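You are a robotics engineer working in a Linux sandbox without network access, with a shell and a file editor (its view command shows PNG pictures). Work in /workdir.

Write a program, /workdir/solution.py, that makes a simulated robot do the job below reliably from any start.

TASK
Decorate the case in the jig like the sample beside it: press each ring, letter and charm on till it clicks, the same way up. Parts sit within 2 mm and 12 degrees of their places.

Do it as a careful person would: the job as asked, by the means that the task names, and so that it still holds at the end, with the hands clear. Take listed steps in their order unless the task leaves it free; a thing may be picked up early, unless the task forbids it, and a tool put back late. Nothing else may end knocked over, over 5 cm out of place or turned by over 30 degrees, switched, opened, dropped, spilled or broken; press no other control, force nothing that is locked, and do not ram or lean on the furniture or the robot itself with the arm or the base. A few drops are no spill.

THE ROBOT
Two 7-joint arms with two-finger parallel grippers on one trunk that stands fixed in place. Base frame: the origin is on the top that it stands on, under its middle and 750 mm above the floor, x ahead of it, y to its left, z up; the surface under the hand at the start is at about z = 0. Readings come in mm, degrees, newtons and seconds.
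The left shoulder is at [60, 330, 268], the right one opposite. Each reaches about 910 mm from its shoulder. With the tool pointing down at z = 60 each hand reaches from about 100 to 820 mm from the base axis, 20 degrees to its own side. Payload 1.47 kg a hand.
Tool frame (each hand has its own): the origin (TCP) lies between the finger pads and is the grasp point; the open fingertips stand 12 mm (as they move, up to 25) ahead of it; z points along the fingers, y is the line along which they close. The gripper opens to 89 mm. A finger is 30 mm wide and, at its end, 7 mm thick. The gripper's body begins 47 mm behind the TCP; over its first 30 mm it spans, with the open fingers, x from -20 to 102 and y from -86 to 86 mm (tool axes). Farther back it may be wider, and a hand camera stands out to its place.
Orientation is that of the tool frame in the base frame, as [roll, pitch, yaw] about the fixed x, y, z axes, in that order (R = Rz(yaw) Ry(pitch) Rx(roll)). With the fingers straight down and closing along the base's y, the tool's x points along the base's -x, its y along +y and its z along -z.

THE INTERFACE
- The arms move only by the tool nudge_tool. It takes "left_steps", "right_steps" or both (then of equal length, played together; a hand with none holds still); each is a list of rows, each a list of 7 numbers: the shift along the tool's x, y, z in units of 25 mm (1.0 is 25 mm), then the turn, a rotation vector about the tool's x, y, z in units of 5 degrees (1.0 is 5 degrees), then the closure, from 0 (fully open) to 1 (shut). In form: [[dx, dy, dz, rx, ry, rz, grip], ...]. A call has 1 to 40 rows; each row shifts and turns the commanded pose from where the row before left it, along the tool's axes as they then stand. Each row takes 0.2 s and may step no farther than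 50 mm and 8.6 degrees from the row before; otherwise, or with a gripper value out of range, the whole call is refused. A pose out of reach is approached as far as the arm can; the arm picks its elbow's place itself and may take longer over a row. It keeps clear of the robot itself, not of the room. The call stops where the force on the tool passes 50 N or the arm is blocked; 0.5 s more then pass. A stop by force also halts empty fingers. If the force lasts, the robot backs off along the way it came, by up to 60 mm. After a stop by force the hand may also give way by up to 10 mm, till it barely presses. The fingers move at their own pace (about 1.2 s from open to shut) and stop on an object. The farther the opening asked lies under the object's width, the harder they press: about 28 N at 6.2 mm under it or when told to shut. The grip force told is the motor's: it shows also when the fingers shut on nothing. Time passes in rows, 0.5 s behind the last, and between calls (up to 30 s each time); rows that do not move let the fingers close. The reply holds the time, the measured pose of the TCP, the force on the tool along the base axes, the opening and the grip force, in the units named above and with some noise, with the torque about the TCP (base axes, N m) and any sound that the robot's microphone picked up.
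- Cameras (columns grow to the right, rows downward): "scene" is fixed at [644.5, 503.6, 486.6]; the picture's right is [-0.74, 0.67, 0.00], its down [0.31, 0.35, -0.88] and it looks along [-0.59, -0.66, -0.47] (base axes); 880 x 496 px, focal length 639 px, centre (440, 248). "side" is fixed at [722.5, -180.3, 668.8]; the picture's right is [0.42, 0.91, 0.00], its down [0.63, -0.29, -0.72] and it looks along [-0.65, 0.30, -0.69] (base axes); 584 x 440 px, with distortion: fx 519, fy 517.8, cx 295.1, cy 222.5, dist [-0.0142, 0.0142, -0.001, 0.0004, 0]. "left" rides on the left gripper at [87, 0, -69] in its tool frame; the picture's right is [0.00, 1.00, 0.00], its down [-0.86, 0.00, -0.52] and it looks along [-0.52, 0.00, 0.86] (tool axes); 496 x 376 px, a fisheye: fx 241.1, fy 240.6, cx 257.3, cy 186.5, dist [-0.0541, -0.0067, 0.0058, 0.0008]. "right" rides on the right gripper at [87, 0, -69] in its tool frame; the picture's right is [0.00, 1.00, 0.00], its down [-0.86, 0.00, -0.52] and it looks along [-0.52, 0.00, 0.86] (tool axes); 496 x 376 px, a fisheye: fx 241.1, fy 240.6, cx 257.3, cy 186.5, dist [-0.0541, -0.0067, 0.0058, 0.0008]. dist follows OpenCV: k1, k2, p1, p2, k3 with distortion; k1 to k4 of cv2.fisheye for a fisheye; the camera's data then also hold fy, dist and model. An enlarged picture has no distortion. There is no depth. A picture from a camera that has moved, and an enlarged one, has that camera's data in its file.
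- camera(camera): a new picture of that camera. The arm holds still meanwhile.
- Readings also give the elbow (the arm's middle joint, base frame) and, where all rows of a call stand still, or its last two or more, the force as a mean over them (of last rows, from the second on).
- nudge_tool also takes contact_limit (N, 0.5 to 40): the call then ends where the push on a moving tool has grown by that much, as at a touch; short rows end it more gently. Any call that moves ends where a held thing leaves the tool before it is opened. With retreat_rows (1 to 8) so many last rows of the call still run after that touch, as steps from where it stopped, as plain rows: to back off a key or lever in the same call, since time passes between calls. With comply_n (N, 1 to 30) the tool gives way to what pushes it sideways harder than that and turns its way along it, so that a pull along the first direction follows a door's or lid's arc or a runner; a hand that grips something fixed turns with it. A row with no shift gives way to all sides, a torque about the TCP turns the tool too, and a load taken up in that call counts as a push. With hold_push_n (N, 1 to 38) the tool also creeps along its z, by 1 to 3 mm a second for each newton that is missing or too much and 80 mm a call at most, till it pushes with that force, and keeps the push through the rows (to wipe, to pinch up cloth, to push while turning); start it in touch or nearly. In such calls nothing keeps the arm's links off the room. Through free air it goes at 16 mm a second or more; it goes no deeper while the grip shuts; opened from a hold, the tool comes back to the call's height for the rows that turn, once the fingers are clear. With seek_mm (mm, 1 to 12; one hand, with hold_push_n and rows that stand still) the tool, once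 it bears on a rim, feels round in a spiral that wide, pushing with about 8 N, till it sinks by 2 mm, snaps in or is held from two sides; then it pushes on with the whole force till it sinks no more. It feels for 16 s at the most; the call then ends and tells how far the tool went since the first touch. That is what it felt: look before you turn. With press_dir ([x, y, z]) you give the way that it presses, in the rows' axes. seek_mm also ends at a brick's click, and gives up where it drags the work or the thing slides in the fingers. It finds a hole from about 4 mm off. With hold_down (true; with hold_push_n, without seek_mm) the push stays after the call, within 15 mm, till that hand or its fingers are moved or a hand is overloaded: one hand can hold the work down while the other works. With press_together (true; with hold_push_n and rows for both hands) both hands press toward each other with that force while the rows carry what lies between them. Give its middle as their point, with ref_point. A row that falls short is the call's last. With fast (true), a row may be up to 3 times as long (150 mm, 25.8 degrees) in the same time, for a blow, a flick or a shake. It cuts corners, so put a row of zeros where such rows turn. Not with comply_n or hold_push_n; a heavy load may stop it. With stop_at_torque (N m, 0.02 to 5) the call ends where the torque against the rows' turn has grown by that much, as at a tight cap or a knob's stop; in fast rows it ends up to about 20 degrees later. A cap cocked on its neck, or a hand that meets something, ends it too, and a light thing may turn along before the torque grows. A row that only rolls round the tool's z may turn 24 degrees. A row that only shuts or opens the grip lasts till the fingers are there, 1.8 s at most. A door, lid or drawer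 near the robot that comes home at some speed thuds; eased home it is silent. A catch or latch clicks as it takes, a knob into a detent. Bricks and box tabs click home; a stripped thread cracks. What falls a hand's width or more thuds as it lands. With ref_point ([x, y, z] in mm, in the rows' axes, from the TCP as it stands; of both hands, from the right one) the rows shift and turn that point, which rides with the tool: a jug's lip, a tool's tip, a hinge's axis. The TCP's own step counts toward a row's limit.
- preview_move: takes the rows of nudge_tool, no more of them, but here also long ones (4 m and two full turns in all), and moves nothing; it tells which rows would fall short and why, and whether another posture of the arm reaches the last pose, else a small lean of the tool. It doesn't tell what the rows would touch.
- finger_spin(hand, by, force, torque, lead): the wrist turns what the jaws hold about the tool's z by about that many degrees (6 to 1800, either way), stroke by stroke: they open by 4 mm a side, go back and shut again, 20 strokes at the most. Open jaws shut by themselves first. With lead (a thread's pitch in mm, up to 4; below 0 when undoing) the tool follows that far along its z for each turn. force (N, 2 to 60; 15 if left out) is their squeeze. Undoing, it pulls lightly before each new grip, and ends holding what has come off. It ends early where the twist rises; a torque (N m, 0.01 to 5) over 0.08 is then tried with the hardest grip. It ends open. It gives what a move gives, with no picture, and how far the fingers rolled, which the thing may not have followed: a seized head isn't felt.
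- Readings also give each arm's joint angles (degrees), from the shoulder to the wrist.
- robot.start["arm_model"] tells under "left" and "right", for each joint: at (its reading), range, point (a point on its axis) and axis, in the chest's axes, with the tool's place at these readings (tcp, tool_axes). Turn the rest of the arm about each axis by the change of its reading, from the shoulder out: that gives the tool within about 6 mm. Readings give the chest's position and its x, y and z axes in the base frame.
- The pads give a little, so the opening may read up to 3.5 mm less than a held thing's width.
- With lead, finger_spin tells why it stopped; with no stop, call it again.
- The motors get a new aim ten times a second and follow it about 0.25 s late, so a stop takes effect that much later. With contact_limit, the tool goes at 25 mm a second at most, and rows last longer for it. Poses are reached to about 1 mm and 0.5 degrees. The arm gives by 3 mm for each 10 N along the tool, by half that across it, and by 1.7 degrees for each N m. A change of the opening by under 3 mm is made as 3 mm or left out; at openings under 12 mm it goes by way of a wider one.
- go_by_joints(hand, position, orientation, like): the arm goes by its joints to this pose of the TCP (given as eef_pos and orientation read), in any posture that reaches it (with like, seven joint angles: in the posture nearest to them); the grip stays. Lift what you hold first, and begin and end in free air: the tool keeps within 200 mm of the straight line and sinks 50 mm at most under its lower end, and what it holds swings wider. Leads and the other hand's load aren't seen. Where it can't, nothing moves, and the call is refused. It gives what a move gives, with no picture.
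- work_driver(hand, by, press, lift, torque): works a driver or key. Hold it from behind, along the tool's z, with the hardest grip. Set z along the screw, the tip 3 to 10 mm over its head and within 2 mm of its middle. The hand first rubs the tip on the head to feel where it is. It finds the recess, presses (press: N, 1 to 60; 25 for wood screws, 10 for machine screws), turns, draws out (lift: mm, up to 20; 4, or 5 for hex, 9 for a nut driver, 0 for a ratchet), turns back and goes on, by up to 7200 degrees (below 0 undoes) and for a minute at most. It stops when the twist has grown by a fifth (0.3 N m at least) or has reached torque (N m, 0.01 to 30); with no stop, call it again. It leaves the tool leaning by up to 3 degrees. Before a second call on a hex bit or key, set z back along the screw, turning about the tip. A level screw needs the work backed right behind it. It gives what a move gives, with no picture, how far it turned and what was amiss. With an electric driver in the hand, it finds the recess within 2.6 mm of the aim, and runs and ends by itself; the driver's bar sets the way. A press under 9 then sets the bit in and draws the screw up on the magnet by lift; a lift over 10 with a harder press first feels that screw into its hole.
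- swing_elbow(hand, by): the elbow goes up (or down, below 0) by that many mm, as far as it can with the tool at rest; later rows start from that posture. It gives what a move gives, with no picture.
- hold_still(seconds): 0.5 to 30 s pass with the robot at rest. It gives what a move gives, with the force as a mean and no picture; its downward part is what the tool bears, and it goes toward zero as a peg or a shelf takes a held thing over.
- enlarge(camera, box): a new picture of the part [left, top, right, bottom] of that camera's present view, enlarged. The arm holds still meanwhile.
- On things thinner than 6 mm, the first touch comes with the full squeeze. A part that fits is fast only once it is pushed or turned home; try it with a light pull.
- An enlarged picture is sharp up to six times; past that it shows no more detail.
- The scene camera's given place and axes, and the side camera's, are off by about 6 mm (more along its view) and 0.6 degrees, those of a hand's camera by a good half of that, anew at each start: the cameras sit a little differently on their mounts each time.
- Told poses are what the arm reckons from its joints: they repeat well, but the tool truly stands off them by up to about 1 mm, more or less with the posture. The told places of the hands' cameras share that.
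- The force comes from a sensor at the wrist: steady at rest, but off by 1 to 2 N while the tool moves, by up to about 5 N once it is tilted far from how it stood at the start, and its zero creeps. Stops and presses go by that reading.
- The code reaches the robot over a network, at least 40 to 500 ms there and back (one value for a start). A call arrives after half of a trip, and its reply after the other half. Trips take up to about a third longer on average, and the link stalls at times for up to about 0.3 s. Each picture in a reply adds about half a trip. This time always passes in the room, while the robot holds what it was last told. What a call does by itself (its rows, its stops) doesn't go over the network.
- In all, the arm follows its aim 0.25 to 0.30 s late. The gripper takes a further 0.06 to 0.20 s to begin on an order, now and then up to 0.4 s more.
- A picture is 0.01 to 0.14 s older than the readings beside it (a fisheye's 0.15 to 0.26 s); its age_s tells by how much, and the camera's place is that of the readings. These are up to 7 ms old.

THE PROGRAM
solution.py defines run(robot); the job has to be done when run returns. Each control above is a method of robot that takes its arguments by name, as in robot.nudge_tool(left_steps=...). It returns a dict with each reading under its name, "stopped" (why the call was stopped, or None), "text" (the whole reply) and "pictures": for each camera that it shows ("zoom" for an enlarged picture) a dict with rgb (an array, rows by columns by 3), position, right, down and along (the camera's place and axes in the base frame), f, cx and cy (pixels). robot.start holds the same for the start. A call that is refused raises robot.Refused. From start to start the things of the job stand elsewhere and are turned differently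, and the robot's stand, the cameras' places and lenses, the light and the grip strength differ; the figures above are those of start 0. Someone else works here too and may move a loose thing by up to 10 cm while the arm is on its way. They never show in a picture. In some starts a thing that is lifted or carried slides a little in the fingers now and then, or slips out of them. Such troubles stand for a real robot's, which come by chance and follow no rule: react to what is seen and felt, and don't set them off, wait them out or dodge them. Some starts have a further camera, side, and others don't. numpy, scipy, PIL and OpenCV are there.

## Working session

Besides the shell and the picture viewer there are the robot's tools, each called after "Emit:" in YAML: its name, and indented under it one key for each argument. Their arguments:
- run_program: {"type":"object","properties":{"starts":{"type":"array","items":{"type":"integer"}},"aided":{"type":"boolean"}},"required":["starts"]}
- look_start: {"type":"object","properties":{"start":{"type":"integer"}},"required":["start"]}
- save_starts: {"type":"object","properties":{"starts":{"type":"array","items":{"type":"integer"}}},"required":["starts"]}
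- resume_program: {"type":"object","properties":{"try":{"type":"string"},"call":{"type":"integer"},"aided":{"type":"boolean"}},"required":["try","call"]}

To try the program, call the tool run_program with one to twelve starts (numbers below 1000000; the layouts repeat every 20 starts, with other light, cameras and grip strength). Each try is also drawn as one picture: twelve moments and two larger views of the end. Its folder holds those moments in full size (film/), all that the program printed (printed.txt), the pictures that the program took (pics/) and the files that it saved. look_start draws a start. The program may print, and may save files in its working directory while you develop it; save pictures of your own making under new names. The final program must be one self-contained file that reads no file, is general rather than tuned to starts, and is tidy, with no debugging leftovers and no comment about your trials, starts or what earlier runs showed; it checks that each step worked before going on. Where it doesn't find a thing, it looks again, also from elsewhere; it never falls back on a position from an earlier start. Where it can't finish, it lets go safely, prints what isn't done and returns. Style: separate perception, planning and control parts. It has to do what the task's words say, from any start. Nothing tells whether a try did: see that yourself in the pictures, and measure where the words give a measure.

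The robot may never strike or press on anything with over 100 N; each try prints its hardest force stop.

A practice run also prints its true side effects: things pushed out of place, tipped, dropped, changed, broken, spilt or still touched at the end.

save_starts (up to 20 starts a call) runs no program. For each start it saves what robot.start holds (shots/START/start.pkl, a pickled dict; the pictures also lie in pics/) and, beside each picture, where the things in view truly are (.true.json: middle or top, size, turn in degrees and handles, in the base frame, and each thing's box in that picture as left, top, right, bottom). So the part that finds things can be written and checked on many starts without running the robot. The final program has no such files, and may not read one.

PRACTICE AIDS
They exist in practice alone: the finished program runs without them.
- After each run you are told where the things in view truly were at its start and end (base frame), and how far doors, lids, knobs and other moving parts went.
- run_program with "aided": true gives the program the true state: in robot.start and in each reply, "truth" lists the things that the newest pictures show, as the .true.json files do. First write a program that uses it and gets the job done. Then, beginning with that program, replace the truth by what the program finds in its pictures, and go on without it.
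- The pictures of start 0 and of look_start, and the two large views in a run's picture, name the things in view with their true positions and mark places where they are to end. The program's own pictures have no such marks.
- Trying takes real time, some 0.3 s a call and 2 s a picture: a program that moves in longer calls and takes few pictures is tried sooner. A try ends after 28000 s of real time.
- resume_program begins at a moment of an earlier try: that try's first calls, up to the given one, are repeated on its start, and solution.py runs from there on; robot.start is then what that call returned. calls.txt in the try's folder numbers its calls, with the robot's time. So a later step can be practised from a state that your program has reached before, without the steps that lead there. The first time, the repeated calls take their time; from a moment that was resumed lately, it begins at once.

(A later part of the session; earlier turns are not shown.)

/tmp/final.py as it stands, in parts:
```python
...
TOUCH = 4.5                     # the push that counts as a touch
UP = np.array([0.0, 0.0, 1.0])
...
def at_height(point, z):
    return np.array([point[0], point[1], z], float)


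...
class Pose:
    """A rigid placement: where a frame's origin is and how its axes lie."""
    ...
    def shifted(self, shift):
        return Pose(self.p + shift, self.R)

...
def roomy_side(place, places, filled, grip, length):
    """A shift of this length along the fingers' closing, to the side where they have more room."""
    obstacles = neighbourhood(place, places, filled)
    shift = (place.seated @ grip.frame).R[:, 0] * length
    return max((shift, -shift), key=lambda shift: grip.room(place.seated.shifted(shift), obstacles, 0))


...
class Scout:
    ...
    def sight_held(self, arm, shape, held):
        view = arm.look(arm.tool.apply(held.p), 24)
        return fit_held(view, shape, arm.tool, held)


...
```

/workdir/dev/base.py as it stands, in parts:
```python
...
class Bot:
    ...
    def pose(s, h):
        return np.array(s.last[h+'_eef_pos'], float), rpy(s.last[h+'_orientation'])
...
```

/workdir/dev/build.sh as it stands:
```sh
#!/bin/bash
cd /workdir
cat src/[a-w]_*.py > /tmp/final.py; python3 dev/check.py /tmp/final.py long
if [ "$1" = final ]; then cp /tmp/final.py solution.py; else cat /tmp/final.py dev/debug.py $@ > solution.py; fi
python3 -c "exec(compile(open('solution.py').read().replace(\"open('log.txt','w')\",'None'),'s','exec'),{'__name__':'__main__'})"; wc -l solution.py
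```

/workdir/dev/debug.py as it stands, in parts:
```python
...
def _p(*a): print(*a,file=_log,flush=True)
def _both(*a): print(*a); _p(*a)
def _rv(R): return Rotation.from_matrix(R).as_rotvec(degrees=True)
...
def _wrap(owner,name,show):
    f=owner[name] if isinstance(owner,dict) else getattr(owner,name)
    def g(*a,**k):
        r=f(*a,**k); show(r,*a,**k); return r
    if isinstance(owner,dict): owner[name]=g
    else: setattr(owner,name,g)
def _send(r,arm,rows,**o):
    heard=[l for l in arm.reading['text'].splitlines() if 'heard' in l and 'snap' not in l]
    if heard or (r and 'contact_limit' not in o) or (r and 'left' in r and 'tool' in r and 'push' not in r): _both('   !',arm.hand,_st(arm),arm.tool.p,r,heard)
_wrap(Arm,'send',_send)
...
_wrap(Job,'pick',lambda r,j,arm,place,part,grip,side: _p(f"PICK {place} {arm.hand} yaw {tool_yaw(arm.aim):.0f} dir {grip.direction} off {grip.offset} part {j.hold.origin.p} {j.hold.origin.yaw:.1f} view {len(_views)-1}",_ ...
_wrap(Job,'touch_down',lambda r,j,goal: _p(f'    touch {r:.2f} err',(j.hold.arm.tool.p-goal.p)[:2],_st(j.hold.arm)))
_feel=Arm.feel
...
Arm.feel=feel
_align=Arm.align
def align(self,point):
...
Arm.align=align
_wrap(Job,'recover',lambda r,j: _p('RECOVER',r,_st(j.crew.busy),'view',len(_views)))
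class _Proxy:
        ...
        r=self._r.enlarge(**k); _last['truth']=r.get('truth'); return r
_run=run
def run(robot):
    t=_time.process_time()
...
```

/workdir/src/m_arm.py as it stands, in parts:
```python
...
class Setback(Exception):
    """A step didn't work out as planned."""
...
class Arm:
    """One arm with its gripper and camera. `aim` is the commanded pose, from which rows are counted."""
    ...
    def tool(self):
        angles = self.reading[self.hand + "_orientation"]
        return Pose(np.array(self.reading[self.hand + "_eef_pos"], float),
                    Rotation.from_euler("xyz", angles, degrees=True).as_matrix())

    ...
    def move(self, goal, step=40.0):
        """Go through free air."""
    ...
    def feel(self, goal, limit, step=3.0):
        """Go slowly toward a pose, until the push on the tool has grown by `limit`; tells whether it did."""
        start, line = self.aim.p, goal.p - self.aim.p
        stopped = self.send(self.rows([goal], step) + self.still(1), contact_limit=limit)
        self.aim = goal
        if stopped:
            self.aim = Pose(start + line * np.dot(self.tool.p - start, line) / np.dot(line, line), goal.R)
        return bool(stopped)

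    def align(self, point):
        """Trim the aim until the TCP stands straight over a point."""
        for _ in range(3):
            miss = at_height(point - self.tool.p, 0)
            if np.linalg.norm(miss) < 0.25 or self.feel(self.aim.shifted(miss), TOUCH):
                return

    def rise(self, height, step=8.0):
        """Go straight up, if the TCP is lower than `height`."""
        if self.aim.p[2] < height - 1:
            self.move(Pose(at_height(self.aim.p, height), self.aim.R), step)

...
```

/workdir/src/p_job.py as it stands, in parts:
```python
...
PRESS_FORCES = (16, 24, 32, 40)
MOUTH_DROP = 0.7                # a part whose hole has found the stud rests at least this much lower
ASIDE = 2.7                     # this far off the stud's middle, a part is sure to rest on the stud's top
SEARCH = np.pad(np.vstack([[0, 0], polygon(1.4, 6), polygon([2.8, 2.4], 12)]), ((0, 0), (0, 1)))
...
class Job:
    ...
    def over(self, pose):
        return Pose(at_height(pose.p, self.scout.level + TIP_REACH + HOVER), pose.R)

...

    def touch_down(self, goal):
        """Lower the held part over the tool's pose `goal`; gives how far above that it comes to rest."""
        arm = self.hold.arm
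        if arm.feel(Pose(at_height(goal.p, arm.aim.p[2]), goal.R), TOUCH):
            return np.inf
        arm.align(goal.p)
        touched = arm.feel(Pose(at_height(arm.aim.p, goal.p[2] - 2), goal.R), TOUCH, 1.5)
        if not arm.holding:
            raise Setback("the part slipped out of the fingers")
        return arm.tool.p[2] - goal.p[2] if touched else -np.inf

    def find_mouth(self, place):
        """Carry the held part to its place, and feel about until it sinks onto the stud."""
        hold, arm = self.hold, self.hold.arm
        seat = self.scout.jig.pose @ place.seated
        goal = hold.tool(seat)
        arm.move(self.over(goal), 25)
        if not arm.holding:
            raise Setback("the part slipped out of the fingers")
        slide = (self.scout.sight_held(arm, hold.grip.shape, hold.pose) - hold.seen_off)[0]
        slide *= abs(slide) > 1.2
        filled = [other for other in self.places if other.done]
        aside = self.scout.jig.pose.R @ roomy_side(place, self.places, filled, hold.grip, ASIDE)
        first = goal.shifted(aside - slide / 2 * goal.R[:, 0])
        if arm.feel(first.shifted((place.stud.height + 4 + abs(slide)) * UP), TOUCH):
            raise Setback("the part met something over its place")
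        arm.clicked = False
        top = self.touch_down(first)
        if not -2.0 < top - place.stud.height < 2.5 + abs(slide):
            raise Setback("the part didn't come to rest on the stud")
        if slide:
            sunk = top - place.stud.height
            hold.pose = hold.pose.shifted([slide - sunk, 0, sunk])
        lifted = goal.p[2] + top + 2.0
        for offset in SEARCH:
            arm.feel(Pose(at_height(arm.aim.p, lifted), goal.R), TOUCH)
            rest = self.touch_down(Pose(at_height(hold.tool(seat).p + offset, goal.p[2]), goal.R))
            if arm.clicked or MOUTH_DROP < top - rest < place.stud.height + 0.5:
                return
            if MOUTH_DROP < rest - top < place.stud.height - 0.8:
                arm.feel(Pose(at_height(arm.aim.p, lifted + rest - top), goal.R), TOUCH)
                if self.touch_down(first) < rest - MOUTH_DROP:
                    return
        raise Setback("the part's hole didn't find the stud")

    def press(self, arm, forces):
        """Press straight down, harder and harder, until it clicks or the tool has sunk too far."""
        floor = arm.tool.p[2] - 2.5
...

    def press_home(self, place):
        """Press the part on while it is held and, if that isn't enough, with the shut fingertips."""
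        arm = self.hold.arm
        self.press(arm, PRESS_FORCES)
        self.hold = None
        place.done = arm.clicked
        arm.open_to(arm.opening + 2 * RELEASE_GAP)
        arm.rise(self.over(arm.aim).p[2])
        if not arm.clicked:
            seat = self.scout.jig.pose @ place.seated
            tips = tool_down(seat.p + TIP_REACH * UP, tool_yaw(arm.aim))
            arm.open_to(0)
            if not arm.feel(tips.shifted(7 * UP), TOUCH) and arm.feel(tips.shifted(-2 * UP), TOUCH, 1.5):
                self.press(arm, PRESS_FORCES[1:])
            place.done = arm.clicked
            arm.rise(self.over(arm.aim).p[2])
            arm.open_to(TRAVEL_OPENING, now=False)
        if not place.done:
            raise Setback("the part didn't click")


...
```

```bash
cd /workdir && ls -l --time-style=full-iso runs/015_start3 | cut -c30-; python3 - <<'EOF'
def sub(path, old, new, count=1):
    s=open(path).read()
    assert old in s, (path, old)
    open(path,'w').write(s.replace(old,new,count))
s=open('src/m_arm.py').read()
i=s.index('    def align'); j=s.index('    def rise')
open('src/m_arm.py','w').write(s[:i]+s[j:])
s=open('src/p_job.py').read()
i=s.index('    def touch_down'); j=s.index('    def find_mouth')
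s=s[:i]+'''    def touch_down(self, goal, lift):
        """Take the held part to `lift` over the tool's pose `goal` and lower it; gives how far over that it rests."""
        arm = self.hold.arm
        above = goal.shifted(lift * UP)
        blocked = any(arm.feel(pose, TOUCH) for pose in (Pose(at_height(arm.aim.p, above.p[2]), goal.R), above))
        touched = blocked or arm.feel(goal.shifted(-4 * UP), TOUCH, 1.5)
        if not arm.holding:
            raise Setback("the part slipped out of the fingers")
        return arm.tool.p[2] - goal.p[2] if touched else -np.inf

'''+s[j:]
i=s.index('    def find_mouth'); j=s.index('    def press_home')
s=s[:i]+'''    def find_mouth(self, place):
        """Carry the held part to its place, and feel about until it sinks onto the stud."""
        hold, arm = self.hold, self.hold.arm
        seat = self.scout.jig.pose @ place.seated
        goal = hold.tool(seat)
        filled = [other for other in self.places if other.done]
        aside = self.scout.jig.pose.R @ roomy_side(place, self.places, filled, hold.grip, ASIDE)
        arm.move(self.over(goal.shifted(aside)), 25)
        if not arm.holding:
            raise Setback("the part slipped out of the fingers")
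        slide = (self.scout.sight_held(arm, hold.grip.shape, hold.pose) - hold.seen_off)[0]
        slide *= abs(slide) > 1.2
        first = goal.shifted(aside - slide / 2 * goal.R[:, 0])
        arm.clicked = False
        top = self.touch_down(first, place.stud.height + 4 + abs(slide))
        if not -2.5 < top - place.stud.height < 2.5 + abs(slide):
            raise Setback("the part didn't come to rest on the stud")
        if slide:
            hold.pose = hold.pose.shifted([slide - (top - place.stud.height), 0, 0])
        for offset in SEARCH:
            rest = self.touch_down(hold.tool(seat).shifted(offset), top + 3)
            if arm.clicked or MOUTH_DROP < top - rest < place.stud.height + 0.5:
                return
            if MOUTH_DROP < rest - top < place.stud.height - 0.8 and self.touch_down(first, rest + 3) < rest - MOUTH_DROP:
                return
        raise Setback("the part's hole didn't find the stud")

    def press(self, arm, forces):
        """Press straight down, harder and harder, until it clicks or the tool has sunk too far."""
        floor = arm.tool.p[2] - 1.6
        for force in forces:
            if arm.clicked or arm.tool.p[2] < floor:
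                break
            arm.feel(arm.aim.shifted(-25 * UP), force, 1.5)

'''+s[j:]
s=s.replace('MOUTH_DROP = 0.7 ','MOUTH_DROP = 0.65')
open('src/p_job.py','w').write(s)
sub('src/m_arm.py','''        start, line = self.aim.p, goal.p - self.aim.p
''','''        start, line = self.aim.p, goal.p - self.aim.p
        if np.linalg.norm(line) < 0.1:
            return False
''')
s=open('dev/debug.py').read()
i=s.index('_align=Arm.align'); j=s.index("_wrap(Job,'recover'")
s=s[:i]+s[j:]
s=s.replace("lambda r,j,goal: _p(f'    touch","lambda r,j,goal,lift: _p(f'    touch")
s=s.replace("if heard or (r and 'contact_limit' not in o) or (r and 'left' in r and 'tool' in r and 'push' not in r):","if heard or (r and 'as much as was asked' not in r):")
s=s.replace("_run=run\n","_print=print\ndef print(*a,**k):\n    _print(*a,**k)\n    if 'file' not in k: _print('>>',*a,file=_log,flush=True)\n_run=run\n").replace("def _both(*a): print(*a); _p(*a)","def _both(*a): print(*a)")
open('dev/debug.py','w').write(s)
EOF
dev/build.sh
```

```text
5684 1970-01-01 00:00:00.000000000 +0000 calls.txt
4096 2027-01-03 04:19:55.033223167 +0000 film
5172 1970-01-01 00:00:00.000000000 +0000 film.png
1660 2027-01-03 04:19:11.957225102 +0000 log.txt
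2288 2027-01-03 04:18:24.193688971 +0000 pics
3152 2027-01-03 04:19:20.573224715 +0000 printed.txt
3421 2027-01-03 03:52:15.548742000 +0000 solution.py
4002 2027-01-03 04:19:20.573224715 +0000 views.pkl
unused globals []
long lines [749, 875, 1190]
1293 solution.py
```

Emit:
run_program:
  starts: [1,2,4,5,7,14]
  aided: true

```text
start 1: the program ran to its end; ended at 790 s after 588 calls; force stops 0; side effects: none; picture: runs/016_start1/film.png
truly, at the start (base frame, mm): lens ring middle [321.0, 95.0, 29.0], turned -90.0 degrees; lens ring middle [271.0, 45.0, 29.0], turned -90.0 degrees; lens ring middle [371.0, -119.0, 29.0], turned -90.0 degrees; star charm middle [222.0, -119.0, 30.0], turned -90.0 degrees; gem charm middle [371.0, 95.0, 30.0], turned -90.0 degrees; red letter tile middle [271.0, -167.0, 30.0], turned -90.0 degrees; yellow letter tile middle [221.0, 95.0, 30.0], turned -90.0 degrees; yellow letter tile middle [321.0, -167.0, 30.0], turned -90.0 degrees; blue letter tile middle [371.0, 45.0, 30.0], turned -90.0 degrees; blue letter tile middle [271.0, -119.0, 30.0], turned -90.0 degrees; green letter tile middle [321.0, 45.0, 30.0], turned -90.0 degrees; orange letter tile middle [371.0, -167.0, 30.0], turned -90.0 degrees; heart charm middle [220.0, -167.0, 30.0], turned -90.0 degrees; finger ring holder middle [271.0, 95.0, 30.0], turned -90.0 degrees; flower charm middle [321.0, -119.0, 30.0], turned -90.0 degrees; sample case middle [321.0, -245.0, 15.0], turned -90.0 degrees
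truly, at the end (base frame, mm): lens ring middle [385.0, -17.0, 34.0], turned -90.0 degrees; lens ring middle [343.0, -17.0, 34.0], turned -90.0 degrees; lens ring middle [364.0, -17.0, 34.0], turned -90.0 degrees; star charm middle [384.0, -57.0, 34.0], turned -90.0 degrees; gem charm middle [351.0, -57.0, 35.0], turned -90.0 degrees; red letter tile middle [317.0, -12.0, 34.0], turned -90.0 degrees; yellow letter tile middle [317.0, -30.0, 34.0], turned -90.0 degrees; yellow letter tile middle [317.0, -48.0, 34.0], turned -91.0 degrees; blue letter tile middle [288.0, -20.0, 34.0], turned -90.0 degrees; blue letter tile middle [317.0, -66.0, 34.0], turned -91.0 degrees; green letter tile middle [288.0, -38.0, 34.0], turned -90.0 degrees; orange letter tile middle [288.0, -56.0, 34.0], turned -89.0 degrees; heart charm middle [257.0, -11.0, 34.0], turned -90.0 degrees; finger ring holder middle [257.0, -38.0, 35.0], turned -90.0 degrees; flower charm middle [257.0, -65.0, 34.0], turned -91.0 degrees; sealer time dial middle [407.0, 450.0, 34.0], turned to -45.0 degrees (shut -45.0, open 45.0)
truly, parts that move: sealer time dial turns from -45 (shut) to 45 (open) degrees: -45 at the start, -45 to -45 on the way, -45 at the end
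cpu 114 views 164

start 2: the program ran to its end; ended at 787 s after 579 calls; force stops 0; side effects: none; picture: runs/016_start2/film.png
truly, at the start (base frame, mm): lens ring middle [321.0, -55.0, 29.0], turned -90.0 degrees; lens ring middle [271.0, -105.0, 29.0], turned -90.0 degrees; lens ring middle [371.0, -269.0, 29.0], turned -90.0 degrees; star charm middle [222.0, -269.0, 30.0], turned -90.0 degrees; gem charm middle [371.0, -55.0, 30.0], turned -90.0 degrees; red letter tile middle [271.0, -317.0, 30.0], turned -90.0 degrees; yellow letter tile middle [221.0, -55.0, 30.0], turned -90.0 degrees; yellow letter tile middle [321.0, -317.0, 30.0], turned -90.0 degrees; blue letter tile middle [371.0, -105.0, 30.0], turned -90.0 degrees; blue letter tile middle [271.0, -269.0, 30.0], turned -90.0 degrees; green letter tile middle [321.0, -105.0, 30.0], turned -90.0 degrees; orange letter tile middle [371.0, -317.0, 30.0], turned -90.0 degrees; heart charm middle [220.0, -317.0, 30.0], turned -90.0 degrees; finger ring holder middle [271.0, -55.0, 30.0], turned -90.0 degrees; flower charm middle [321.0, -269.0, 30.0], turned -90.0 degrees; parcel scale tare button middle [514.0, -515.0, 19.0], slid to -0.0 (shut 0.0, open 2.0)
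truly, at the end (base frame, mm): lens ring middle [385.0, -166.0, 34.0], turned -90.0 degrees; lens ring middle [343.0, -166.0, 34.0], turned -90.0 degrees; lens ring middle [364.0, -166.0, 34.0], turned -90.0 degrees; star charm middle [384.0, -206.0, 34.0], turned -90.0 degrees; gem charm middle [351.0, -206.0, 35.0], turned -90.0 degrees; red letter tile middle [317.0, -161.0, 34.0], turned -90.0 degrees; yellow letter tile middle [317.0, -197.0, 34.0], turned -90.0 degrees; yellow letter tile middle [317.0, -179.0, 34.0], turned -90.0 degrees; blue letter tile middle [317.0, -215.0, 34.0], turned -90.0 degrees; blue letter tile middle [288.0, -170.0, 34.0], turned -90.0 degrees; green letter tile middle [288.0, -188.0, 34.0], turned -90.0 degrees; orange letter tile middle [288.0, -206.0, 34.0], turned -90.0 degrees; heart charm middle [257.0, -161.0, 34.0], turned -90.0 degrees; finger ring holder middle [257.0, -188.0, 35.0], turned -89.0 degrees; flower charm middle [257.0, -215.0, 34.0], turned -89.0 degrees; sponge middle [300.0, -500.0, 16.0]
truly, parts that move: parcel scale tare button slides from 0 (shut) to 2 (open) mm: -0 at the start, -0 to -0 on the way, -0 at the end
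cpu 113 views 164

start 4: the program ran to its end; ended at 1566 s after 1228 calls; force stops 0; side effects: none; picture: runs/016_start4/film.png
truly, at the start (base frame, mm): lens ring middle [271.0, -5.0, 29.0], turned -90.0 degrees; lens ring middle [221.0, -55.0, 29.0], turned -90.0 degrees; lens ring middle [321.0, -219.0, 29.0], turned -90.0 degrees; star charm middle [172.0, -219.0, 30.0], turned -90.0 degrees; gem charm middle [321.0, -5.0, 30.0], turned -90.0 degrees; red letter tile middle [221.0, -267.0, 30.0], turned -90.0 degrees; yellow letter tile middle [171.0, -5.0, 30.0], turned -90.0 degrees; yellow letter tile middle [271.0, -267.0, 30.0], turned -90.0 degrees; blue letter tile middle [321.0, -55.0, 30.0], turned -90.0 degrees; blue letter tile middle [221.0, -219.0, 30.0], turned -90.0 degrees; green letter tile middle [271.0, -55.0, 30.0], turned -90.0 degrees; orange letter tile middle [321.0, -267.0, 30.0], turned -90.0 degrees; heart charm middle [170.0, -267.0, 30.0], turned -90.0 degrees; finger ring holder middle [221.0, -5.0, 30.0], turned -90.0 degrees; flower charm middle [271.0, -219.0, 30.0], turned -90.0 degrees; print key middle [527.0, -28.0, 83.0], slid to -0.0 (shut 0.0, open 2.0)
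truly, at the end (base frame, mm): lens ring middle [314.0, -116.0, 34.0], turned -90.0 degrees; lens ring middle [293.0, -116.0, 34.0], turned -90.0 degrees; lens ring middle [335.0, -116.0, 34.0], turned -90.0 degrees; star charm middle [172.0, -219.0, 30.0], turned -90.0 degrees; gem charm middle [301.0, -156.0, 35.0], turned -90.0 degrees; red letter tile middle [267.0, -111.0, 34.0], turned -90.0 degrees; yellow letter tile middle [267.0, -129.0, 34.0], turned -90.0 degrees; yellow letter tile middle [267.0, -147.0, 34.0], turned -90.0 degrees; blue letter tile middle [238.0, -120.0, 34.0], turned -90.0 degrees; blue letter tile middle [268.0, -165.0, 34.0], turned -90.0 degrees; green letter tile middle [238.0, -138.0, 34.0], turned -90.0 degrees; orange letter tile middle [238.0, -156.0, 34.0], turned -90.0 degrees; heart charm middle [171.0, -267.0, 30.0], turned -90.0 degrees; finger ring holder middle [207.0, -138.0, 35.0], turned -90.0 degrees; flower charm middle [208.0, -165.0, 34.0], turned -89.0 degrees; sealer arm middle [514.0, 350.0, 152.0], turned to -20.0 degrees (shut -20.0, open 0.0)
truly, parts that move: print key slides from 0 (shut) to 2 (open) mm: -0 at the start, -0 to -0 on the way, -0 at the end; sealer arm turns from -20 (shut) to 0 (open) degrees: -20 at the start, -20 to -20 on the way, -20 at the end; curing lamp start key slides from 0 (shut) to 2 (open) mm: -0 at the start, -0 to -0 on the way, -0 at the end; parcel scale tare button slides from 0 (shut) to 2 (open) mm: -0 at the start, -0 to -0 on the way, -0 at the end; sealer time dial turns from -45 (shut) to 45 (open) degrees: -45 at the start, -45 to -45 on the way, -45 at the end
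Setback with the heart at (-69, 28) mm from the case's middle: no arm reaches both it and its place
Setback with the heart at (-69, 28) mm from the case's middle: no arm reaches both it and its place
Setback with the heart at (-69, 28) mm from the case's middle: no loose part for it was found
Setback with the heart at (-69, 28) mm from the case's middle: no arm reaches both it and its place
Setback with the star at (57, -18) mm from the case's middle: no arm reaches both it and its place
Setback with the star at (57, -18) mm from the case's middle: no arm reaches both it and its place
Setback with the star at (57, -18) mm from the case's middle: no arm reaches both it and its place
Setback with the star at (57, -18) mm from the case's middle: the left arm didn't arrive (out of reach)
Setback with the gem at (25, -17) mm from the case's middle: the part is no longer where it was
Setback with the gem at (25, -17) mm from the case's middle: the part is no longer where it was
Setback with the gem at (25, -17) mm from the case's middle: the part is no longer where it was
cpu 375 views 392

start 5: the program ran to its end; ended at 804 s after 608 calls; force stops 0; side effects: none; picture: runs/016_start5/film.png
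truly, at the start (base frame, mm): lens ring middle [321.0, 95.0, 29.0], turned -90.0 degrees; lens ring middle [271.0, 45.0, 29.0], turned -90.0 degrees; lens ring middle [371.0, -119.0, 29.0], turned -90.0 degrees; star charm middle [222.0, -119.0, 30.0], turned -90.0 degrees; gem charm middle [371.0, 95.0, 30.0], turned -90.0 degrees; red letter tile middle [271.0, -167.0, 30.0], turned -90.0 degrees; yellow letter tile middle [221.0, 95.0, 30.0], turned -90.0 degrees; yellow letter tile middle [321.0, -167.0, 30.0], turned -90.0 degrees; blue letter tile middle [371.0, 45.0, 30.0], turned -90.0 degrees; blue letter tile middle [271.0, -119.0, 30.0], turned -90.0 degrees; green letter tile middle [321.0, 45.0, 30.0], turned -90.0 degrees; orange letter tile middle [371.0, -167.0, 30.0], turned -90.0 degrees; heart charm middle [220.0, -167.0, 30.0], turned -90.0 degrees; finger ring holder middle [271.0, 95.0, 30.0], turned -90.0 degrees; flower charm middle [321.0, -119.0, 30.0], turned -90.0 degrees; sample case middle [321.0, -245.0, 15.0], turned -90.0 degrees
truly, at the end (base frame, mm): lens ring middle [386.0, -16.0, 34.0], turned -90.0 degrees; lens ring middle [344.0, -16.0, 34.0], turned -90.0 degrees; lens ring middle [365.0, -16.0, 34.0], turned -90.0 degrees; star charm middle [385.0, -56.0, 34.0], turned -90.0 degrees; gem charm middle [352.0, -56.0, 35.0], turned -90.0 degrees; red letter tile middle [318.0, -11.0, 34.0], turned -90.0 degrees; yellow letter tile middle [318.0, -47.0, 34.0], turned -90.0 degrees; yellow letter tile middle [318.0, -29.0, 34.0], turned -90.0 degrees; blue letter tile middle [318.0, -65.0, 34.0], turned -90.0 degrees; blue letter tile middle [289.0, -20.0, 34.0], turned -90.0 degrees; green letter tile middle [289.0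, -38.0, 34.0], turned -90.0 degrees; orange letter tile middle [289.0, -56.0, 34.0], turned -90.0 degrees; heart charm middle [257.0, -11.0, 34.0], turned -90.0 degrees; finger ring holder middle [258.0, -38.0, 35.0], turned -90.0 degrees; flower charm middle [258.0, -65.0, 34.0], turned -90.0 degrees; sealer time dial middle [407.0, 450.0, 34.0], turned to -45.0 degrees (shut -45.0, open 45.0)
truly, parts that move: sealer time dial turns from -45 (shut) to 45 (open) degrees: -45 at the start, -45 to -45 on the way, -45 at the end
cpu 108 views 164

start 7: the program ran to its end; ended at 2155 s after 1509 calls; force stops 0; side effects: none; picture: runs/016_start7/film.png
truly, at the start (base frame, mm): lens ring middle [271.0, -5.0, 29.0], turned -90.0 degrees; lens ring middle [221.0, -55.0, 29.0], turned -90.0 degrees; lens ring middle [321.0, -219.0, 29.0], turned -90.0 degrees; star charm middle [172.0, -219.0, 30.0], turned -90.0 degrees; gem charm middle [321.0, -5.0, 30.0], turned -90.0 degrees; red letter tile middle [221.0, -267.0, 30.0], turned -90.0 degrees; yellow letter tile middle [171.0, -5.0, 30.0], turned -90.0 degrees; yellow letter tile middle [271.0, -267.0, 30.0], turned -90.0 degrees; blue letter tile middle [321.0, -55.0, 30.0], turned -90.0 degrees; blue letter tile middle [221.0, -219.0, 30.0], turned -90.0 degrees; green letter tile middle [271.0, -55.0, 30.0], turned -90.0 degrees; orange letter tile middle [321.0, -267.0, 30.0], turned -90.0 degrees; heart charm middle [170.0, -267.0, 30.0], turned -90.0 degrees; finger ring holder middle [221.0, -5.0, 30.0], turned -90.0 degrees; flower charm middle [271.0, -219.0, 30.0], turned -90.0 degrees; print key middle [527.0, -28.0, 83.0], slid to -0.0 (shut 0.0, open 2.0)
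truly, at the end (base frame, mm): lens ring middle [315.0, -117.0, 34.0], turned -75.0 degrees; lens ring middle [294.0, -117.0, 34.0], turned -79.0 degrees; lens ring middle [336.0, -117.0, 34.0], turned -91.0 degrees; star charm middle [172.0, -219.0, 30.0], turned -90.0 degrees; gem charm middle [268.0, -166.0, 35.0], turned -110.0 degrees; red letter tile middle [268.0, -112.0, 34.0], turned -90.0 degrees; yellow letter tile middle [268.0, -148.0, 34.0], turned -1.0 degrees; yellow letter tile middle [268.0, -130.0, 34.0], turned -91.0 degrees; blue letter tile middle [322.0, -56.0, 30.0], turned -90.0 degrees; blue letter tile middle [239.0, -121.0, 34.0], turned -90.0 degrees; green letter tile middle [239.0, -139.0, 34.0], turned -90.0 degrees; orange letter tile middle [239.0, -157.0, 34.0], turned -90.0 degrees; heart charm middle [171.0, -267.0, 30.0], turned -90.0 degrees; finger ring holder middle [208.0, -139.0, 35.0], turned -90.0 degrees; flower charm middle [208.0, -166.0, 34.0], turned -90.0 degrees; sealer arm middle [514.0, 350.0, 152.0], turned to -20.0 degrees (shut -20.0, open 0.0)
truly, parts that move: print key slides from 0 (shut) to 2 (open) mm: -0 at the start, -0 to -0 on the way, -0 at the end; sealer arm turns from -20 (shut) to 0 (open) degrees: -20 at the start, -20 to -20 on the way, -20 at the end; parcel scale tare button slides from 0 (shut) to 2 (open) mm: -0 at the start, -0 to -0 on the way, -0 at the end; curing lamp start key slides from 0 (shut) to 2 (open) mm: -0 at the start, -0 to -0 on the way, -0 at the end
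Setback with the gem at (-8, -23) mm from the case's middle: the part didn't click
Setback with the gem at (-8, -23) mm from the case's middle: the part didn't click
Setback with the gem at (-8, -23) mm from the case's middle: the part didn't click
Setback with the gem at (-8, -23) mm from the case's middle: the part didn't click
Setback with the heart at (-68, 31) mm from the case's middle: no arm reaches both it and its place
Setback with the heart at (-68, 31) mm from the case's middle: no arm reaches both it and its place
Setback with the heart at (-68, 31) mm from the case's middle: no arm reaches both it and its place
Setback with the heart at (-68, 31) mm from the case's middle: no loose part for it was found
Setback with the star at (58, -14) mm from the case's middle: no arm reaches both it and its place
Setback with the star at (58, -14) mm from the case's middle: no arm reaches both it and its place
Setback with the star at (58, -14) mm from the case's middle: no arm reaches both it and its place
Setback with the star at (58, -14) mm from the case's middle: no arm reaches both it and its place
Setback with the gem at (26, -14) mm from the case's middle: the fingers met something
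Setback with the gem at (26, -14) mm from the case's middle: the fingers met something
Setback with the gem at (26, -14) mm from the case's middle: the fingers met something
Setback with the gem at (26, -14) mm from the case's middle: the fingers met something
cpu 416 views 447

start 14: the program ran to its end; ended at 2661 s after 1698 calls; force stops 0; side effects: none; picture: runs/016_start14/film.png
truly, at the start (base frame, mm): lens ring middle [321.0, 145.0, 29.0], turned -90.0 degrees; lens ring middle [271.0, 95.0, 29.0], turned -90.0 degrees; lens ring middle [371.0, -69.0, 29.0], turned -90.0 degrees; star charm middle [222.0, -69.0, 30.0], turned -90.0 degrees; gem charm middle [371.0, 145.0, 30.0], turned -90.0 degrees; red letter tile middle [271.0, -117.0, 30.0], turned -90.0 degrees; yellow letter tile middle [221.0, 145.0, 30.0], turned -90.0 degrees; yellow letter tile middle [321.0, -117.0, 30.0], turned -90.0 degrees; blue letter tile middle [371.0, 95.0, 30.0], turned -90.0 degrees; blue letter tile middle [271.0, -69.0, 30.0], turned -90.0 degrees; green letter tile middle [321.0, 95.0, 30.0], turned -90.0 degrees; orange letter tile middle [371.0, -117.0, 30.0], turned -90.0 degrees; heart charm middle [220.0, -117.0, 30.0], turned -90.0 degrees; finger ring holder middle [271.0, 145.0, 30.0], turned -90.0 degrees; flower charm middle [321.0, -69.0, 30.0], turned -90.0 degrees; curing lamp start key middle [545.0, -62.0, 63.0], slid to -0.0 (shut 0.0, open 2.0)
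truly, at the end (base frame, mm): lens ring middle [386.0, 34.0, 34.0], turned -90.0 degrees; lens ring middle [344.0, 34.0, 34.0], turned -90.0 degrees; lens ring middle [365.0, 34.0, 34.0], turned -90.0 degrees; star charm middle [385.0, -6.0, 34.0], turned -90.0 degrees; gem charm middle [371.0, 145.0, 30.0], turned -90.0 degrees; red letter tile middle [318.0, 39.0, 34.0], turned -90.0 degrees; yellow letter tile middle [221.0, 145.0, 30.0], turned -90.0 degrees; yellow letter tile middle [318.0, 21.0, 34.0], turned 0.0 degrees; blue letter tile middle [289.0, 30.0, 34.0], turned -90.0 degrees; blue letter tile middle [318.0, -15.0, 34.0], turned -90.0 degrees; green letter tile middle [289.0, 12.0, 34.0], turned -90.0 degrees; orange letter tile middle [289.0, -6.0, 34.0], turned -89.0 degrees; heart charm middle [257.0, 39.0, 34.0], turned -90.0 degrees; finger ring holder middle [258.0, 12.0, 35.0], turned -90.0 degrees; flower charm middle [258.0, -15.0, 34.0], turned -90.0 degrees; sealer time dial middle [407.0, 500.0, 34.0], turned to -45.0 degrees (shut -45.0, open 45.0)
truly, parts that move: curing lamp start key slides from 0 (shut) to 2 (open) mm: -0 at the start, -0 to -0 on the way, -0 at the end; sealer time dial turns from -45 (shut) to 45 (open) degrees: -45 at the start, -45 to -45 on the way, -45 at the end; print key slides from 0 (shut) to 2 (open) mm: -0 at the start, -0 to -0 on the way, -0 at the end; parcel scale tare button slides from 0 (shut) to 2 (open) mm: -0 at the start, -0 to -0 on the way, -0 at the end
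Setback with the letter at (-0, -8) mm from the case's middle: no loose part for it was found
Setback with the letter at (-0, -8) mm from the case's middle: no loose part for it was found
Setback with the letter at (-0, -8) mm from the case's middle: no loose part for it was found
Setback with the letter at (-0, -8) mm from the case's middle: no loose part for it was found
Setback with the gem at (34, -17) mm from the case's middle: the part is no longer where it was
Setback with the gem at (34, -17) mm from the case's middle: the part is no longer where it was
Setback with the gem at (34, -17) mm from the case's middle: the part is no longer where it was
Setback with the gem at (34, -17) mm from the case's middle: the part is no longer where it was
cpu 677 views 676
```

```bash
cd /workdir; for s in 4 7 14; do echo "#### $s"; grep -v 'touch\|press\|held\|stud ' runs/016_start$s/log.txt | cut -c1-190 | awk 'NR<=22 || /^==|>>|None \[|PICK/' | sed 's/ mm from the case.s middle//' | head -75; done
```

```text
#### 4
mount 12 (array([-1.04,  1.5 , -6.46]), array([-0.04, -0.21,  0.05]), 15, np.float64(39.3), np.float64(0.22))
calibrated left 30.4 t 51.5
mount 12 (array([ 0.52, -3.25, -9.77]), array([-0.02,  0.15, -0.3 ]), 15, np.float64(34.2), np.float64(0.31))
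calibrated right 29.9 t 103.0
inspect right [ 275. -337.   33.] t 115.0 view 55 0
sample [ 275.06 -344.62   25.34] 0.1 jig [ 275.5 -139.    30.4] 0.0 
   lens ring   [59.26 22.3 ] -0.0 [-0.27 -0.15 -1.96] 28
   lens ring   [17.17 22.61] -0.0 [-0.13 -0.36 -1.64] 35
   lens ring   [38.2  22.54] -0.0 [-0.28 -0.25 -1.5 ] 34
   heart       [-68.83  27.55] -0.2 [ 0.02 -0.23 -0.14] 65
   letter      [-37.83   0.63] 0.2 [0.06 0.09 0.63] 48
   ring holder [-68.77   0.59] -0.0 [ 0.17 -0.13  0.69] 8
   letter      [-37.78  18.68] 0.1 [ 0.04 -0.09  0.27] 58
   letter      [-8.83  9.5 ] 0.0 [0.32 0.22 2.14] 95
   letter      [-37.82 -17.3 ] 0.2 [-0.13 -0.01  0.17] 112
   letter      [-8.92 -8.48] 0.1 [0.38 0.39 1.57] 93
   flower      [-68.88 -26.35] -0.1 [ 0.23 -0.03  0.14] 34
   letter      [ -8.88 -26.35] -0.4 [-0.08  0.84 -0.01] 56
   gem         [ 25.12 -17.39] -0.1 [-0.16 -0.24  0.04] 112
   letter      [-8.81 27.5 ] 0.0 [ 0.05 -0.17  0.34] 95
   star        [ 57.15 -17.8 ] -0.0 [-0.22  0.12 -0.74] 69
inspect left [ 200. -244.   30.] t 174.7 view 68 ['letter[ 220.4 -267.2   33.8]', 'heart[ 170.5 -267.2   34.2]', 'letter[ 220.6 -219.3   34.1]', 'star[ 170.7 -219.2   34.1]', 'letter[ 270.7 
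== the letter at (-38, 1) likeness 0.99 t 204
PICK the letter at (-38, 1) left yaw 90 dir 0 off 0 part [270.64 -55.56  34.24] -0.0 view 82 t230 F [-0.1, -0.3, -0.3] w 15.1 
== the ring holder at (-69, 1) likeness 0.85 t 251
PICK the ring holder at (-69, 1) left yaw 180 dir 90 off 0 part [220.78  -5.4   34.58] -0.1 view 87 t266 F [-0.1, -0.6, -0.1] w 26.8 CLICK
== the flower at (-69, -26) likeness 0.98 t 287
PICK the flower at (-69, -26) left yaw 60 dir 150 off 7 part [ 270.69 -219.34   33.87] -0.0 view 92 t304 F [-0.2, -0.5, -0.2] w 16.7 CLICK
== the letter at (-9, -26) likeness 0.99 t 326
PICK the letter at (-9, -26) left yaw 90 dir 0 off 0 part [ 220.46 -219.51   34.32] -0.1 view 97 t340 F [-0.3, -0.3, -0.2] w 14.8 CLICK
== the letter at (-9, -8) likeness 1.00 t 357
PICK the letter at (-9, -8) left yaw 90 dir 0 off 7 part [ 270.7  -266.91   33.5 ] -0.3 view 102 t371 F [-0.2, -0.3, -0.1] w 14.8 CLICK
== the letter at (-38, -17) likeness 1.00 t 403
PICK the letter at (-38, -17) right yaw -90 dir 0 off -7 part [ 320.   -267.17   34.29] 0.1 view 112 t420 F [0.2, -0.4, 0.2] w 14.8 
== the letter at (-9, 10) likeness 0.92 t 436
PICK the letter at (-9, 10) left yaw 90 dir 0 off 7 part [170.72  -5.59  34.81] -0.1 view 117 t457 F [-0.5, -0.3, 0.1] w 14.8 CLICK
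== the letter at (-9, 28) likeness 0.98 t 478
PICK the letter at (-9, 28) left yaw 90 dir 0 off 7 part [ 220.56 -267.36   33.78] -0.1 view 122 t492 F [-0.6, -0.1, 0.0] w 14.8 CLICK
== the letter at (-38, 19) likeness 1.00 t 517
PICK the letter at (-38, 19) left yaw 90 dir 0 off 7 part [320.68 -55.8   34.3 ] -0.1 view 132 t533 F [-0.8, -0.3, 0.2] w 14.8 CLICK
== the heart at (-69, 28) likeness 0.98 t 553
>> Setback with the heart at (-69, 28): no arm reaches both it and its place
== the heart at (-69, 28) likeness 0.98 t 620
>> Setback with the heart at (-69, 28): no arm reaches both it and its place
>> Setback with the heart at (-69, 28): no loose part for it was found
== the heart at (-69, 28) likeness 0.98 t 1050
>> Setback with the heart at (-69, 28): no arm reaches both it and its place
== the lens ring at (17, 23) likeness 0.99 t 1062
PICK the lens ring at (17, 23) left yaw 180 dir 90 off -3.5 part [220.71 -55.37  32.27] -0.1 view 277 t1084 F [-0.4, -0.6, -0.2] w 17.6 CLICK
== the lens ring at (38, 23) likeness 0.96 t 1105
PICK the lens ring at (38, 23) right yaw 180 dir 90 off -3.5 part [270.11  -5.65  32.14] -0.1 view 282 t1127 F [0.1, -0.8, 0.9] w 17.6 CLICK
== the lens ring at (59, 22) likeness 0.99 t 1177
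PICK the lens ring at (59, 22) right yaw 180 dir 90 off -3.5 part [ 320.11 -219.33   32.05] -0.1 view 298 t1194 F [-0.1, -0.6, 0.8] w 17.6 CLICK
== the star at (57, -18) likeness 0.99 t 1211
>> Setback with the star at (57, -18): no arm reaches both it and its place
== the star at (57, -18) likeness 0.99 t 1281
>> Setback with the star at (57, -18): no arm reaches both it and its place
== the star at (57, -18) likeness 0.99 t 1351
>> Setback with the star at (57, -18): no arm reaches both it and its place
== the star at (57, -18) likeness 0.99 t 1426
>> Setback with the star at (57, -18): the left arm didn't arrive (out of reach)
== the gem at (25, -17) likeness -0.81 t 1451
    part [ 164.86 -148.04   12.66] None []
>> Setback with the gem at (25, -17): the part is no longer where it was
== the gem at (25, -17) likeness -0.82 t 1482
    part [ 165.21 -147.36   10.62] None []
>> Setback with the gem at (25, -17): the part is no longer where it was
== the gem at (25, -17) likeness -0.84 t 1513
    part [ 165.12 -147.27   10.43] None []
>> Setback with the gem at (25, -17): the part is no longer where it was
== the gem at (25, -17) likeness 0.98 t 1523
PICK the gem at (25, -17) left yaw 105 dir 15 off 0 part [320.64  -5.74  34.56] -0.1 view 390 t1539 F [0.0, -0.9, -0.6] w 16.7 CLICK
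>> cpu 375 views 392
#### 7
mount 12 (array([3.42, 2.06, 1.23]), array([ 0.31, -0.06,  0.13]), 15, np.float64(31.8), np.float64(0.14))
calibrated left 30.9 t 56.0
mount 12 (array([ 0.  , -0.92, -3.49]), array([0.39, 0.14, 0.05]), 15, np.float64(29.7), np.float64(0.22))
calibrated right 30.6 t 112.8
inspect right [ 272. -342.   33.] t 128.6 view 55 0
sample [ 275.58 -349.32   25.36] 0.2 jig [ 275.  -143.    30.9] 0.0 
   lens ring   [60.18 26.17] 0.0 [ 0.05  0.01 -1.08] 23
   lens ring   [38.93 26.12] 0.0 [ 0.29  0.08 -1.45] 26
   lens ring   [17.96 26.2 ] 0.0 [ 0.29 -0.   -1.78] 32
   heart       [-67.52  31.28] -0.2 [-0.46  0.13 -0.63] 57
   ring holder [-67.35   4.47] 0.0 [-0.56 -0.09 -0.25] 6
   letter      [-36.64  22.3 ] 0.0 [-0.1   0.13 -0.28] 47
   letter      [-36.7    4.35] -0.2 [-0.01  0.24  0.39] 39
   letter      [-36.74 -13.55] -0.1 [-0.03  0.16  0.36] 116
   flower      [-67.47 -22.33] -0.2 [-0.61 -0.46 -1.12] 31
   letter      [-7.91 13.34] -0.4 [0.43 0.05 2.25] 93
   letter      [-7.91 -4.65] -0.3 [0.12 0.16 3.52] 91
   letter      [-7.72 31.19] -0.3 [0.1  0.1  0.31] 78
   gem         [ -7.9  -22.57] 14.5 [ 0.06 -0.45 -0.63] 43
   gem         [ 25.88 -13.64] 0.0 [ 0.24 -0.07  0.43] 97
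   star        [ 57.95 -13.75] -0.1 [ 0.2   0.01 -0.04] 63
inspect left [ 200. -248.   31.] t 197.1 view 68 ['letter[ 220.7 -267.6   32.9]', 'letter[ 221.3 -220.    34.9]', 'heart[ 170.9 -267.4   33.7]', 'star[ 171.2 -219.4   33.5]', 'letter[ 271.3 
== the letter at (-37, 4) likeness 0.98 t 228
PICK the letter at (-37, 4) left yaw 90 dir 0 off 0 part [271.39 -55.64  34.36] -0.0 view 82 t259 F [0.7, -0.1, 0.3] w 14.7 
== the ring holder at (-67, 4) likeness 0.99 t 278
PICK the ring holder at (-67, 4) left yaw 180 dir 90 off 0 part [221.09  -5.61  34.22] -0.2 view 87 t296 F [0.6, -0.1, 0.0] w 26.8 CLICK
== the flower at (-67, -22) likeness 0.99 t 369
PICK the flower at (-67, -22) left yaw 60 dir 150 off 7 part [ 271.13 -219.27   33.59] -0.1 view 92 t387 F [0.6, -0.9, 0.5] w 16.7 CLICK
== the letter at (-8, 13) likeness 0.93 t 410
PICK the letter at (-8, 13) left yaw 90 dir 0 off 0 part [ 271.41 -267.21   33.8 ] -0.1 view 97 t426 F [0.2, -0.1, 0.3] w 14.7 CLICK
== the letter at (-8, 31) likeness 0.96 t 444
PICK the letter at (-8, 31) left yaw 90 dir 0 off 7 part [ 221.25 -267.17   33.77] -0.3 view 102 t460 F [0.6, -0.4, 0.4] w 14.7 CLICK
== the letter at (-37, -14) likeness 1.00 t 495
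PICK the letter at (-37, -14) right yaw -90 dir 0 off -7 part [ 322.07 -267.04   34.43] 0.0 view 112 t514 F [-0.3, -0.4, 0.4] w 14.7 
== the letter at (-37, 22) likeness 0.99 t 532
PICK the letter at (-37, 22) left yaw 90 dir 0 off 7 part [ 221.27 -219.54   34.24] -0.1 view 117 t557 F [0.6, -0.3, 0.4] w 14.7 CLICK
== the letter at (-8, -5) likeness 0.91 t 575
PICK the letter at (-8, -5) right yaw -180 dir 0 off -7 part [171.31  -4.38  34.09] -90.0 view 122 t601 F [-0.4, -0.2, 0.3] w 15.2 CLICK
== the gem at (-8, -23) likeness -0.65 t 643
PICK the gem at (-8, -23) left yaw 75 dir 165 off 7 part [321.54  -4.98  33.89] -0.3 view 135 t660 F [0.6, -1.0, 1.1] w 16.7 CLICK
>> Setback with the gem at (-8, -23): the part didn't click
== the gem at (-8, -23) likeness -0.67 t 736
PICK the gem at (-8, -23) left yaw 89 dir 165 off 7 part [ 266.62 -165.86   38.98] 14.1 view 151 t754 F [0.7, -1.2, 0.6] w 16.7 
>> Setback with the gem at (-8, -23): the part didn't click
== the gem at (-8, -23) likeness -0.67 t 820
PICK the gem at (-8, -23) left yaw 90 dir 165 off 7 part [ 267.25 -166.17   38.9 ] 14.7 view 168 t838 F [0.5, -0.8, 0.4] w 16.7 
>> Setback with the gem at (-8, -23): the part didn't click
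== the gem at (-8, -23) likeness -0.67 t 903
PICK the gem at (-8, -23) left yaw 89 dir 165 off 7 part [ 267.52 -166.06   38.51] 13.7 view 185 t920 F [1.0, -0.4, 0.5] w 16.7 
>> Setback with the gem at (-8, -23): the part didn't click
== the heart at (-68, 31) likeness 0.98 t 984
>> Setback with the heart at (-68, 31): no arm reaches both it and its place
== the heart at (-68, 31) likeness 0.98 t 1058
>> Setback with the heart at (-68, 31): no arm reaches both it and its place
== the heart at (-68, 31) likeness 0.98 t 1138
>> Setback with the heart at (-68, 31): no arm reaches both it and its place
>> Setback with the heart at (-68, 31): no loose part for it was found
== the lens ring at (18, 26) likeness 0.99 t 1451
PICK the lens ring at (18, 26) left yaw 180 dir 90 off -3.5 part [221.56 -56.12  32.45] -0.2 view 321 t1471 F [1.2, -1.0, 1.0] w 17.6 
== the lens ring at (39, 26) likeness 0.95 t 1493
PICK the lens ring at (39, 26) right yaw 180 dir 90 off -3.5 part [271.94  -4.86  32.38] -0.2 view 326 t1517 F [-0.6, -0.8, 0.7] w 17.6 CLICK
== the lens ring at (60, 26) likeness 0.99 t 1648
PICK the lens ring at (60, 26) right yaw 180 dir 90 off -3.5 part [ 322.3  -219.1    32.78] -0.2 view 358 t1668 F [-0.2, -0.7, 0.5] w 17.6 CLICK
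== the star at (58, -14) likeness 0.99 t 1763
>> Setback with the star at (58, -14): no arm reaches both it and its place
== the star at (58, -14) likeness 0.99 t 1847
>> Setback with the star at (58, -14): no arm reaches both it and its place
== the star at (58, -14) likeness 0.99 t 1929
>> Setback with the star at (58, -14): no arm reaches both it and its place
== the star at (58, -14) likeness 0.99 t 2009
>> Setback with the star at (58, -14): no arm reaches both it and its place
== the gem at (26, -14) likeness 0.99 t 2025
>> Setback with the gem at (26, -14): the fingers met something
== the gem at (26, -14) likeness 0.99 t 2062
>> Setback with the gem at (26, -14): the fingers met something
#### 14
mount 12 (array([-1.06,  2.16,  0.09]), array([ 0.17,  0.02, -0.33]), 15, np.float64(39.7), np.float64(0.13))
calibrated right 30.4 t 61.1
mount 12 (array([-3.49,  3.42,  0.74]), array([-0.01, -0.04, -0.1 ]), 15, np.float64(39.8), np.float64(0.11))
calibrated left 30.1 t 122.0
inspect right [ 318. -184.   33.] t 187.4 view 57 0
sample [ 317.44 -195.89   24.1 ] -0.1 jig [317.5  11.   30.4] 0.0 
   lens ring   [67.68 23.07] -0.0 [-0.05 -0.   -1.55] 40
   lens ring   [46.6  22.99] -0.0 [ 0.08  0.08 -1.54] 44
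   lens ring   [25.59 23.  ] -0.0 [ 0.03  0.09 -1.44] 38
   flower      [-60.24 -25.8 ] 0.1 [-0.17 -0.25 -0.24] 22
   letter      [-29.38   1.03] 0.1 [0.08 0.23 0.34] 63
   letter      [-29.4  -17.01] 0.4 [0.07 0.59 0.7 ] 95
   ring holder [-60.3   1.1] -0.0 [-0.15 -0.03  0.38] 1
   letter      [-0.44 28.01] 0.2 [0.11 0.04 0.76] 86
   heart       [-60.38  28.04] -0.2 [-0.19 -0.04 -0.35] 6
   letter      [-29.4   18.96] 0.4 [0.1  0.26 0.22] 62
   letter      [ -0.43 -25.98] 0.0 [ 0.02 -0.32  0.1 ] 69
   letter      [-0.43 -7.94] 0.3 [-0.39 -0.83 -0.39] 69
   star        [ 65.39 -16.99] 0.1 [ 0.36  0.08 -0.29] 105
   letter      [-0.45  9.95] 0.1 [-0.05  0.16  2.89] 73
   gem         [ 33.53 -16.84] 0.1 [ 0.16 -0.07  0.42] 144
inspect left [242. -94.  30.] t 210.6 view 66 ['letter[ 270.8 -117.3   33.6]', 'heart[ 220.8 -117.1   33.1]', 'letter[270.9 -69.1  33.5]', 'star[221.  -69.2  32.8]']
== the letter at (-29, 1) likeness 0.97 t 286
PICK the letter at (-29, 1) right yaw -90 dir 0 off 0 part [320.77  94.88  33.82] -0.0 view 94 t320 F [-0.2, -0.5, -0.1] w 14.9 
== the ring holder at (-60, 1) likeness 0.00 t 338
PICK the ring holder at (-60, 1) right yaw -180 dir 90 off 0 part [271.03 145.    33.84] 0.1 view 99 t356 F [-0.1, -0.2, -0.3] w 26.9 CLICK
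== the flower at (-60, -26) likeness 1.00 t 383
PICK the flower at (-60, -26) left yaw 120 dir 30 off -7 part [320.93 -69.18  33.31] -0.1 view 104 t407 F [0.8, 0.6, -0.1] w 16.8 
== the letter at (-0, 10) likeness 0.96 t 424
PICK the letter at (-0, 10) right yaw -180 dir 0 off 0 part [ 321.13 -116.77   33.96] -90.0 view 109 t449 F [-0.3, -0.5, -0.3] w 14.9 CLICK
>> Setback with the letter at (-0, -8): no loose part for it was found
>> Setback with the letter at (-0, -8): no loose part for it was found
>> Setback with the letter at (-0, -8): no loose part for it was found
>> Setback with the letter at (-0, -8): no loose part for it was found
== the letter at (-29, 19) likeness 0.96 t 2008
PICK the letter at (-29, 19) left yaw 90 dir 0 off 7 part [371.1   94.67  33.33] 0.1 view 562 t2030 F [0.5, 1.0, -0.1] w 14.9 CLICK
== the letter at (-0, -26) likeness 0.99 t 2210
PICK the letter at (-0, -26) left yaw 90 dir 0 off 0 part [270.91 -69.13  33.43] -0.0 view 615 t2236 F [0.3, 1.1, -0.3] w 14.9 CLICK
== the letter at (-29, -17) likeness 0.99 t 2251
PICK the letter at (-29, -17) right yaw -90 dir 0 off -7 part [ 371.14 -116.77   33.7 ] 0.0 view 620 t2277 F [-0.4, -0.4, -0.5] w 14.9 CLICK
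== the letter at (-0, 28) likeness 0.98 t 2298
PICK the letter at (-0, 28) left yaw 90 dir 0 off 7 part [ 270.94 -117.19   33.25] -0.1 view 625 t2323 F [0.2, 1.2, -0.4] w 14.9 CLICK
== the heart at (-60, 28) likeness 0.13 t 2345
PICK the heart at (-60, 28) left yaw 90 dir 0 off 3.5 part [ 220.82 -117.12   32.89] -0.0 view 630 t2362 F [0.3, 1.2, -0.4] w 16.3 CLICK
== the lens ring at (26, 23) likeness 0.97 t 2400
PICK the lens ring at (26, 23) right yaw -180 dir 90 off -3.5 part [271.06  95.13  31.86] 0.1 view 635 t2424 F [-0.6, -0.6, -0.5] w 17.5 CLICK
== the lens ring at (47, 23) likeness 0.96 t 2452
PICK the lens ring at (47, 23) right yaw -180 dir 90 off -3.5 part [371.01 -68.81  31.87] 0.1 view 640 t2467 F [-0.7, -0.4, -0.5] w 17.5 CLICK
== the lens ring at (68, 23) likeness 0.96 t 2490
PICK the lens ring at (68, 23) left yaw -180 dir 90 off -3.5 part [321.13 144.92  31.55] 0.1 view 645 t2512 F [0.0, 2.1, -0.2] w 17.5 CLICK
== the gem at (34, -17) likeness -0.55 t 2529
    part [215.61   3.61  10.74] None []
>> Setback with the gem at (34, -17): the part is no longer where it was
== the gem at (34, -17) likeness -0.54 t 2556
    part [215.21   3.49  11.05] None []
>> Setback with the gem at (34, -17): the part is no longer where it was
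== the gem at (34, -17) likeness -0.55 t 2574
    part [215.3    3.45  10.49] None []
>> Setback with the gem at (34, -17): the part is no longer where it was
== the gem at (34, -17) likeness -0.55 t 2593
    part [215.45   3.59  10.95] None []
>> Setback with the gem at (34, -17): the part is no longer where it was
== the star at (65, -17) likeness 0.99 t 2612
PICK the star at (65, -17) left yaw 90 dir 0 off 0 part [221.28 -69.27  33.23] -0.0 view 674 t2636 F [-0.1, 2.1, -0.5] w 19.7 CLICK
>> cpu 677 views 676
```

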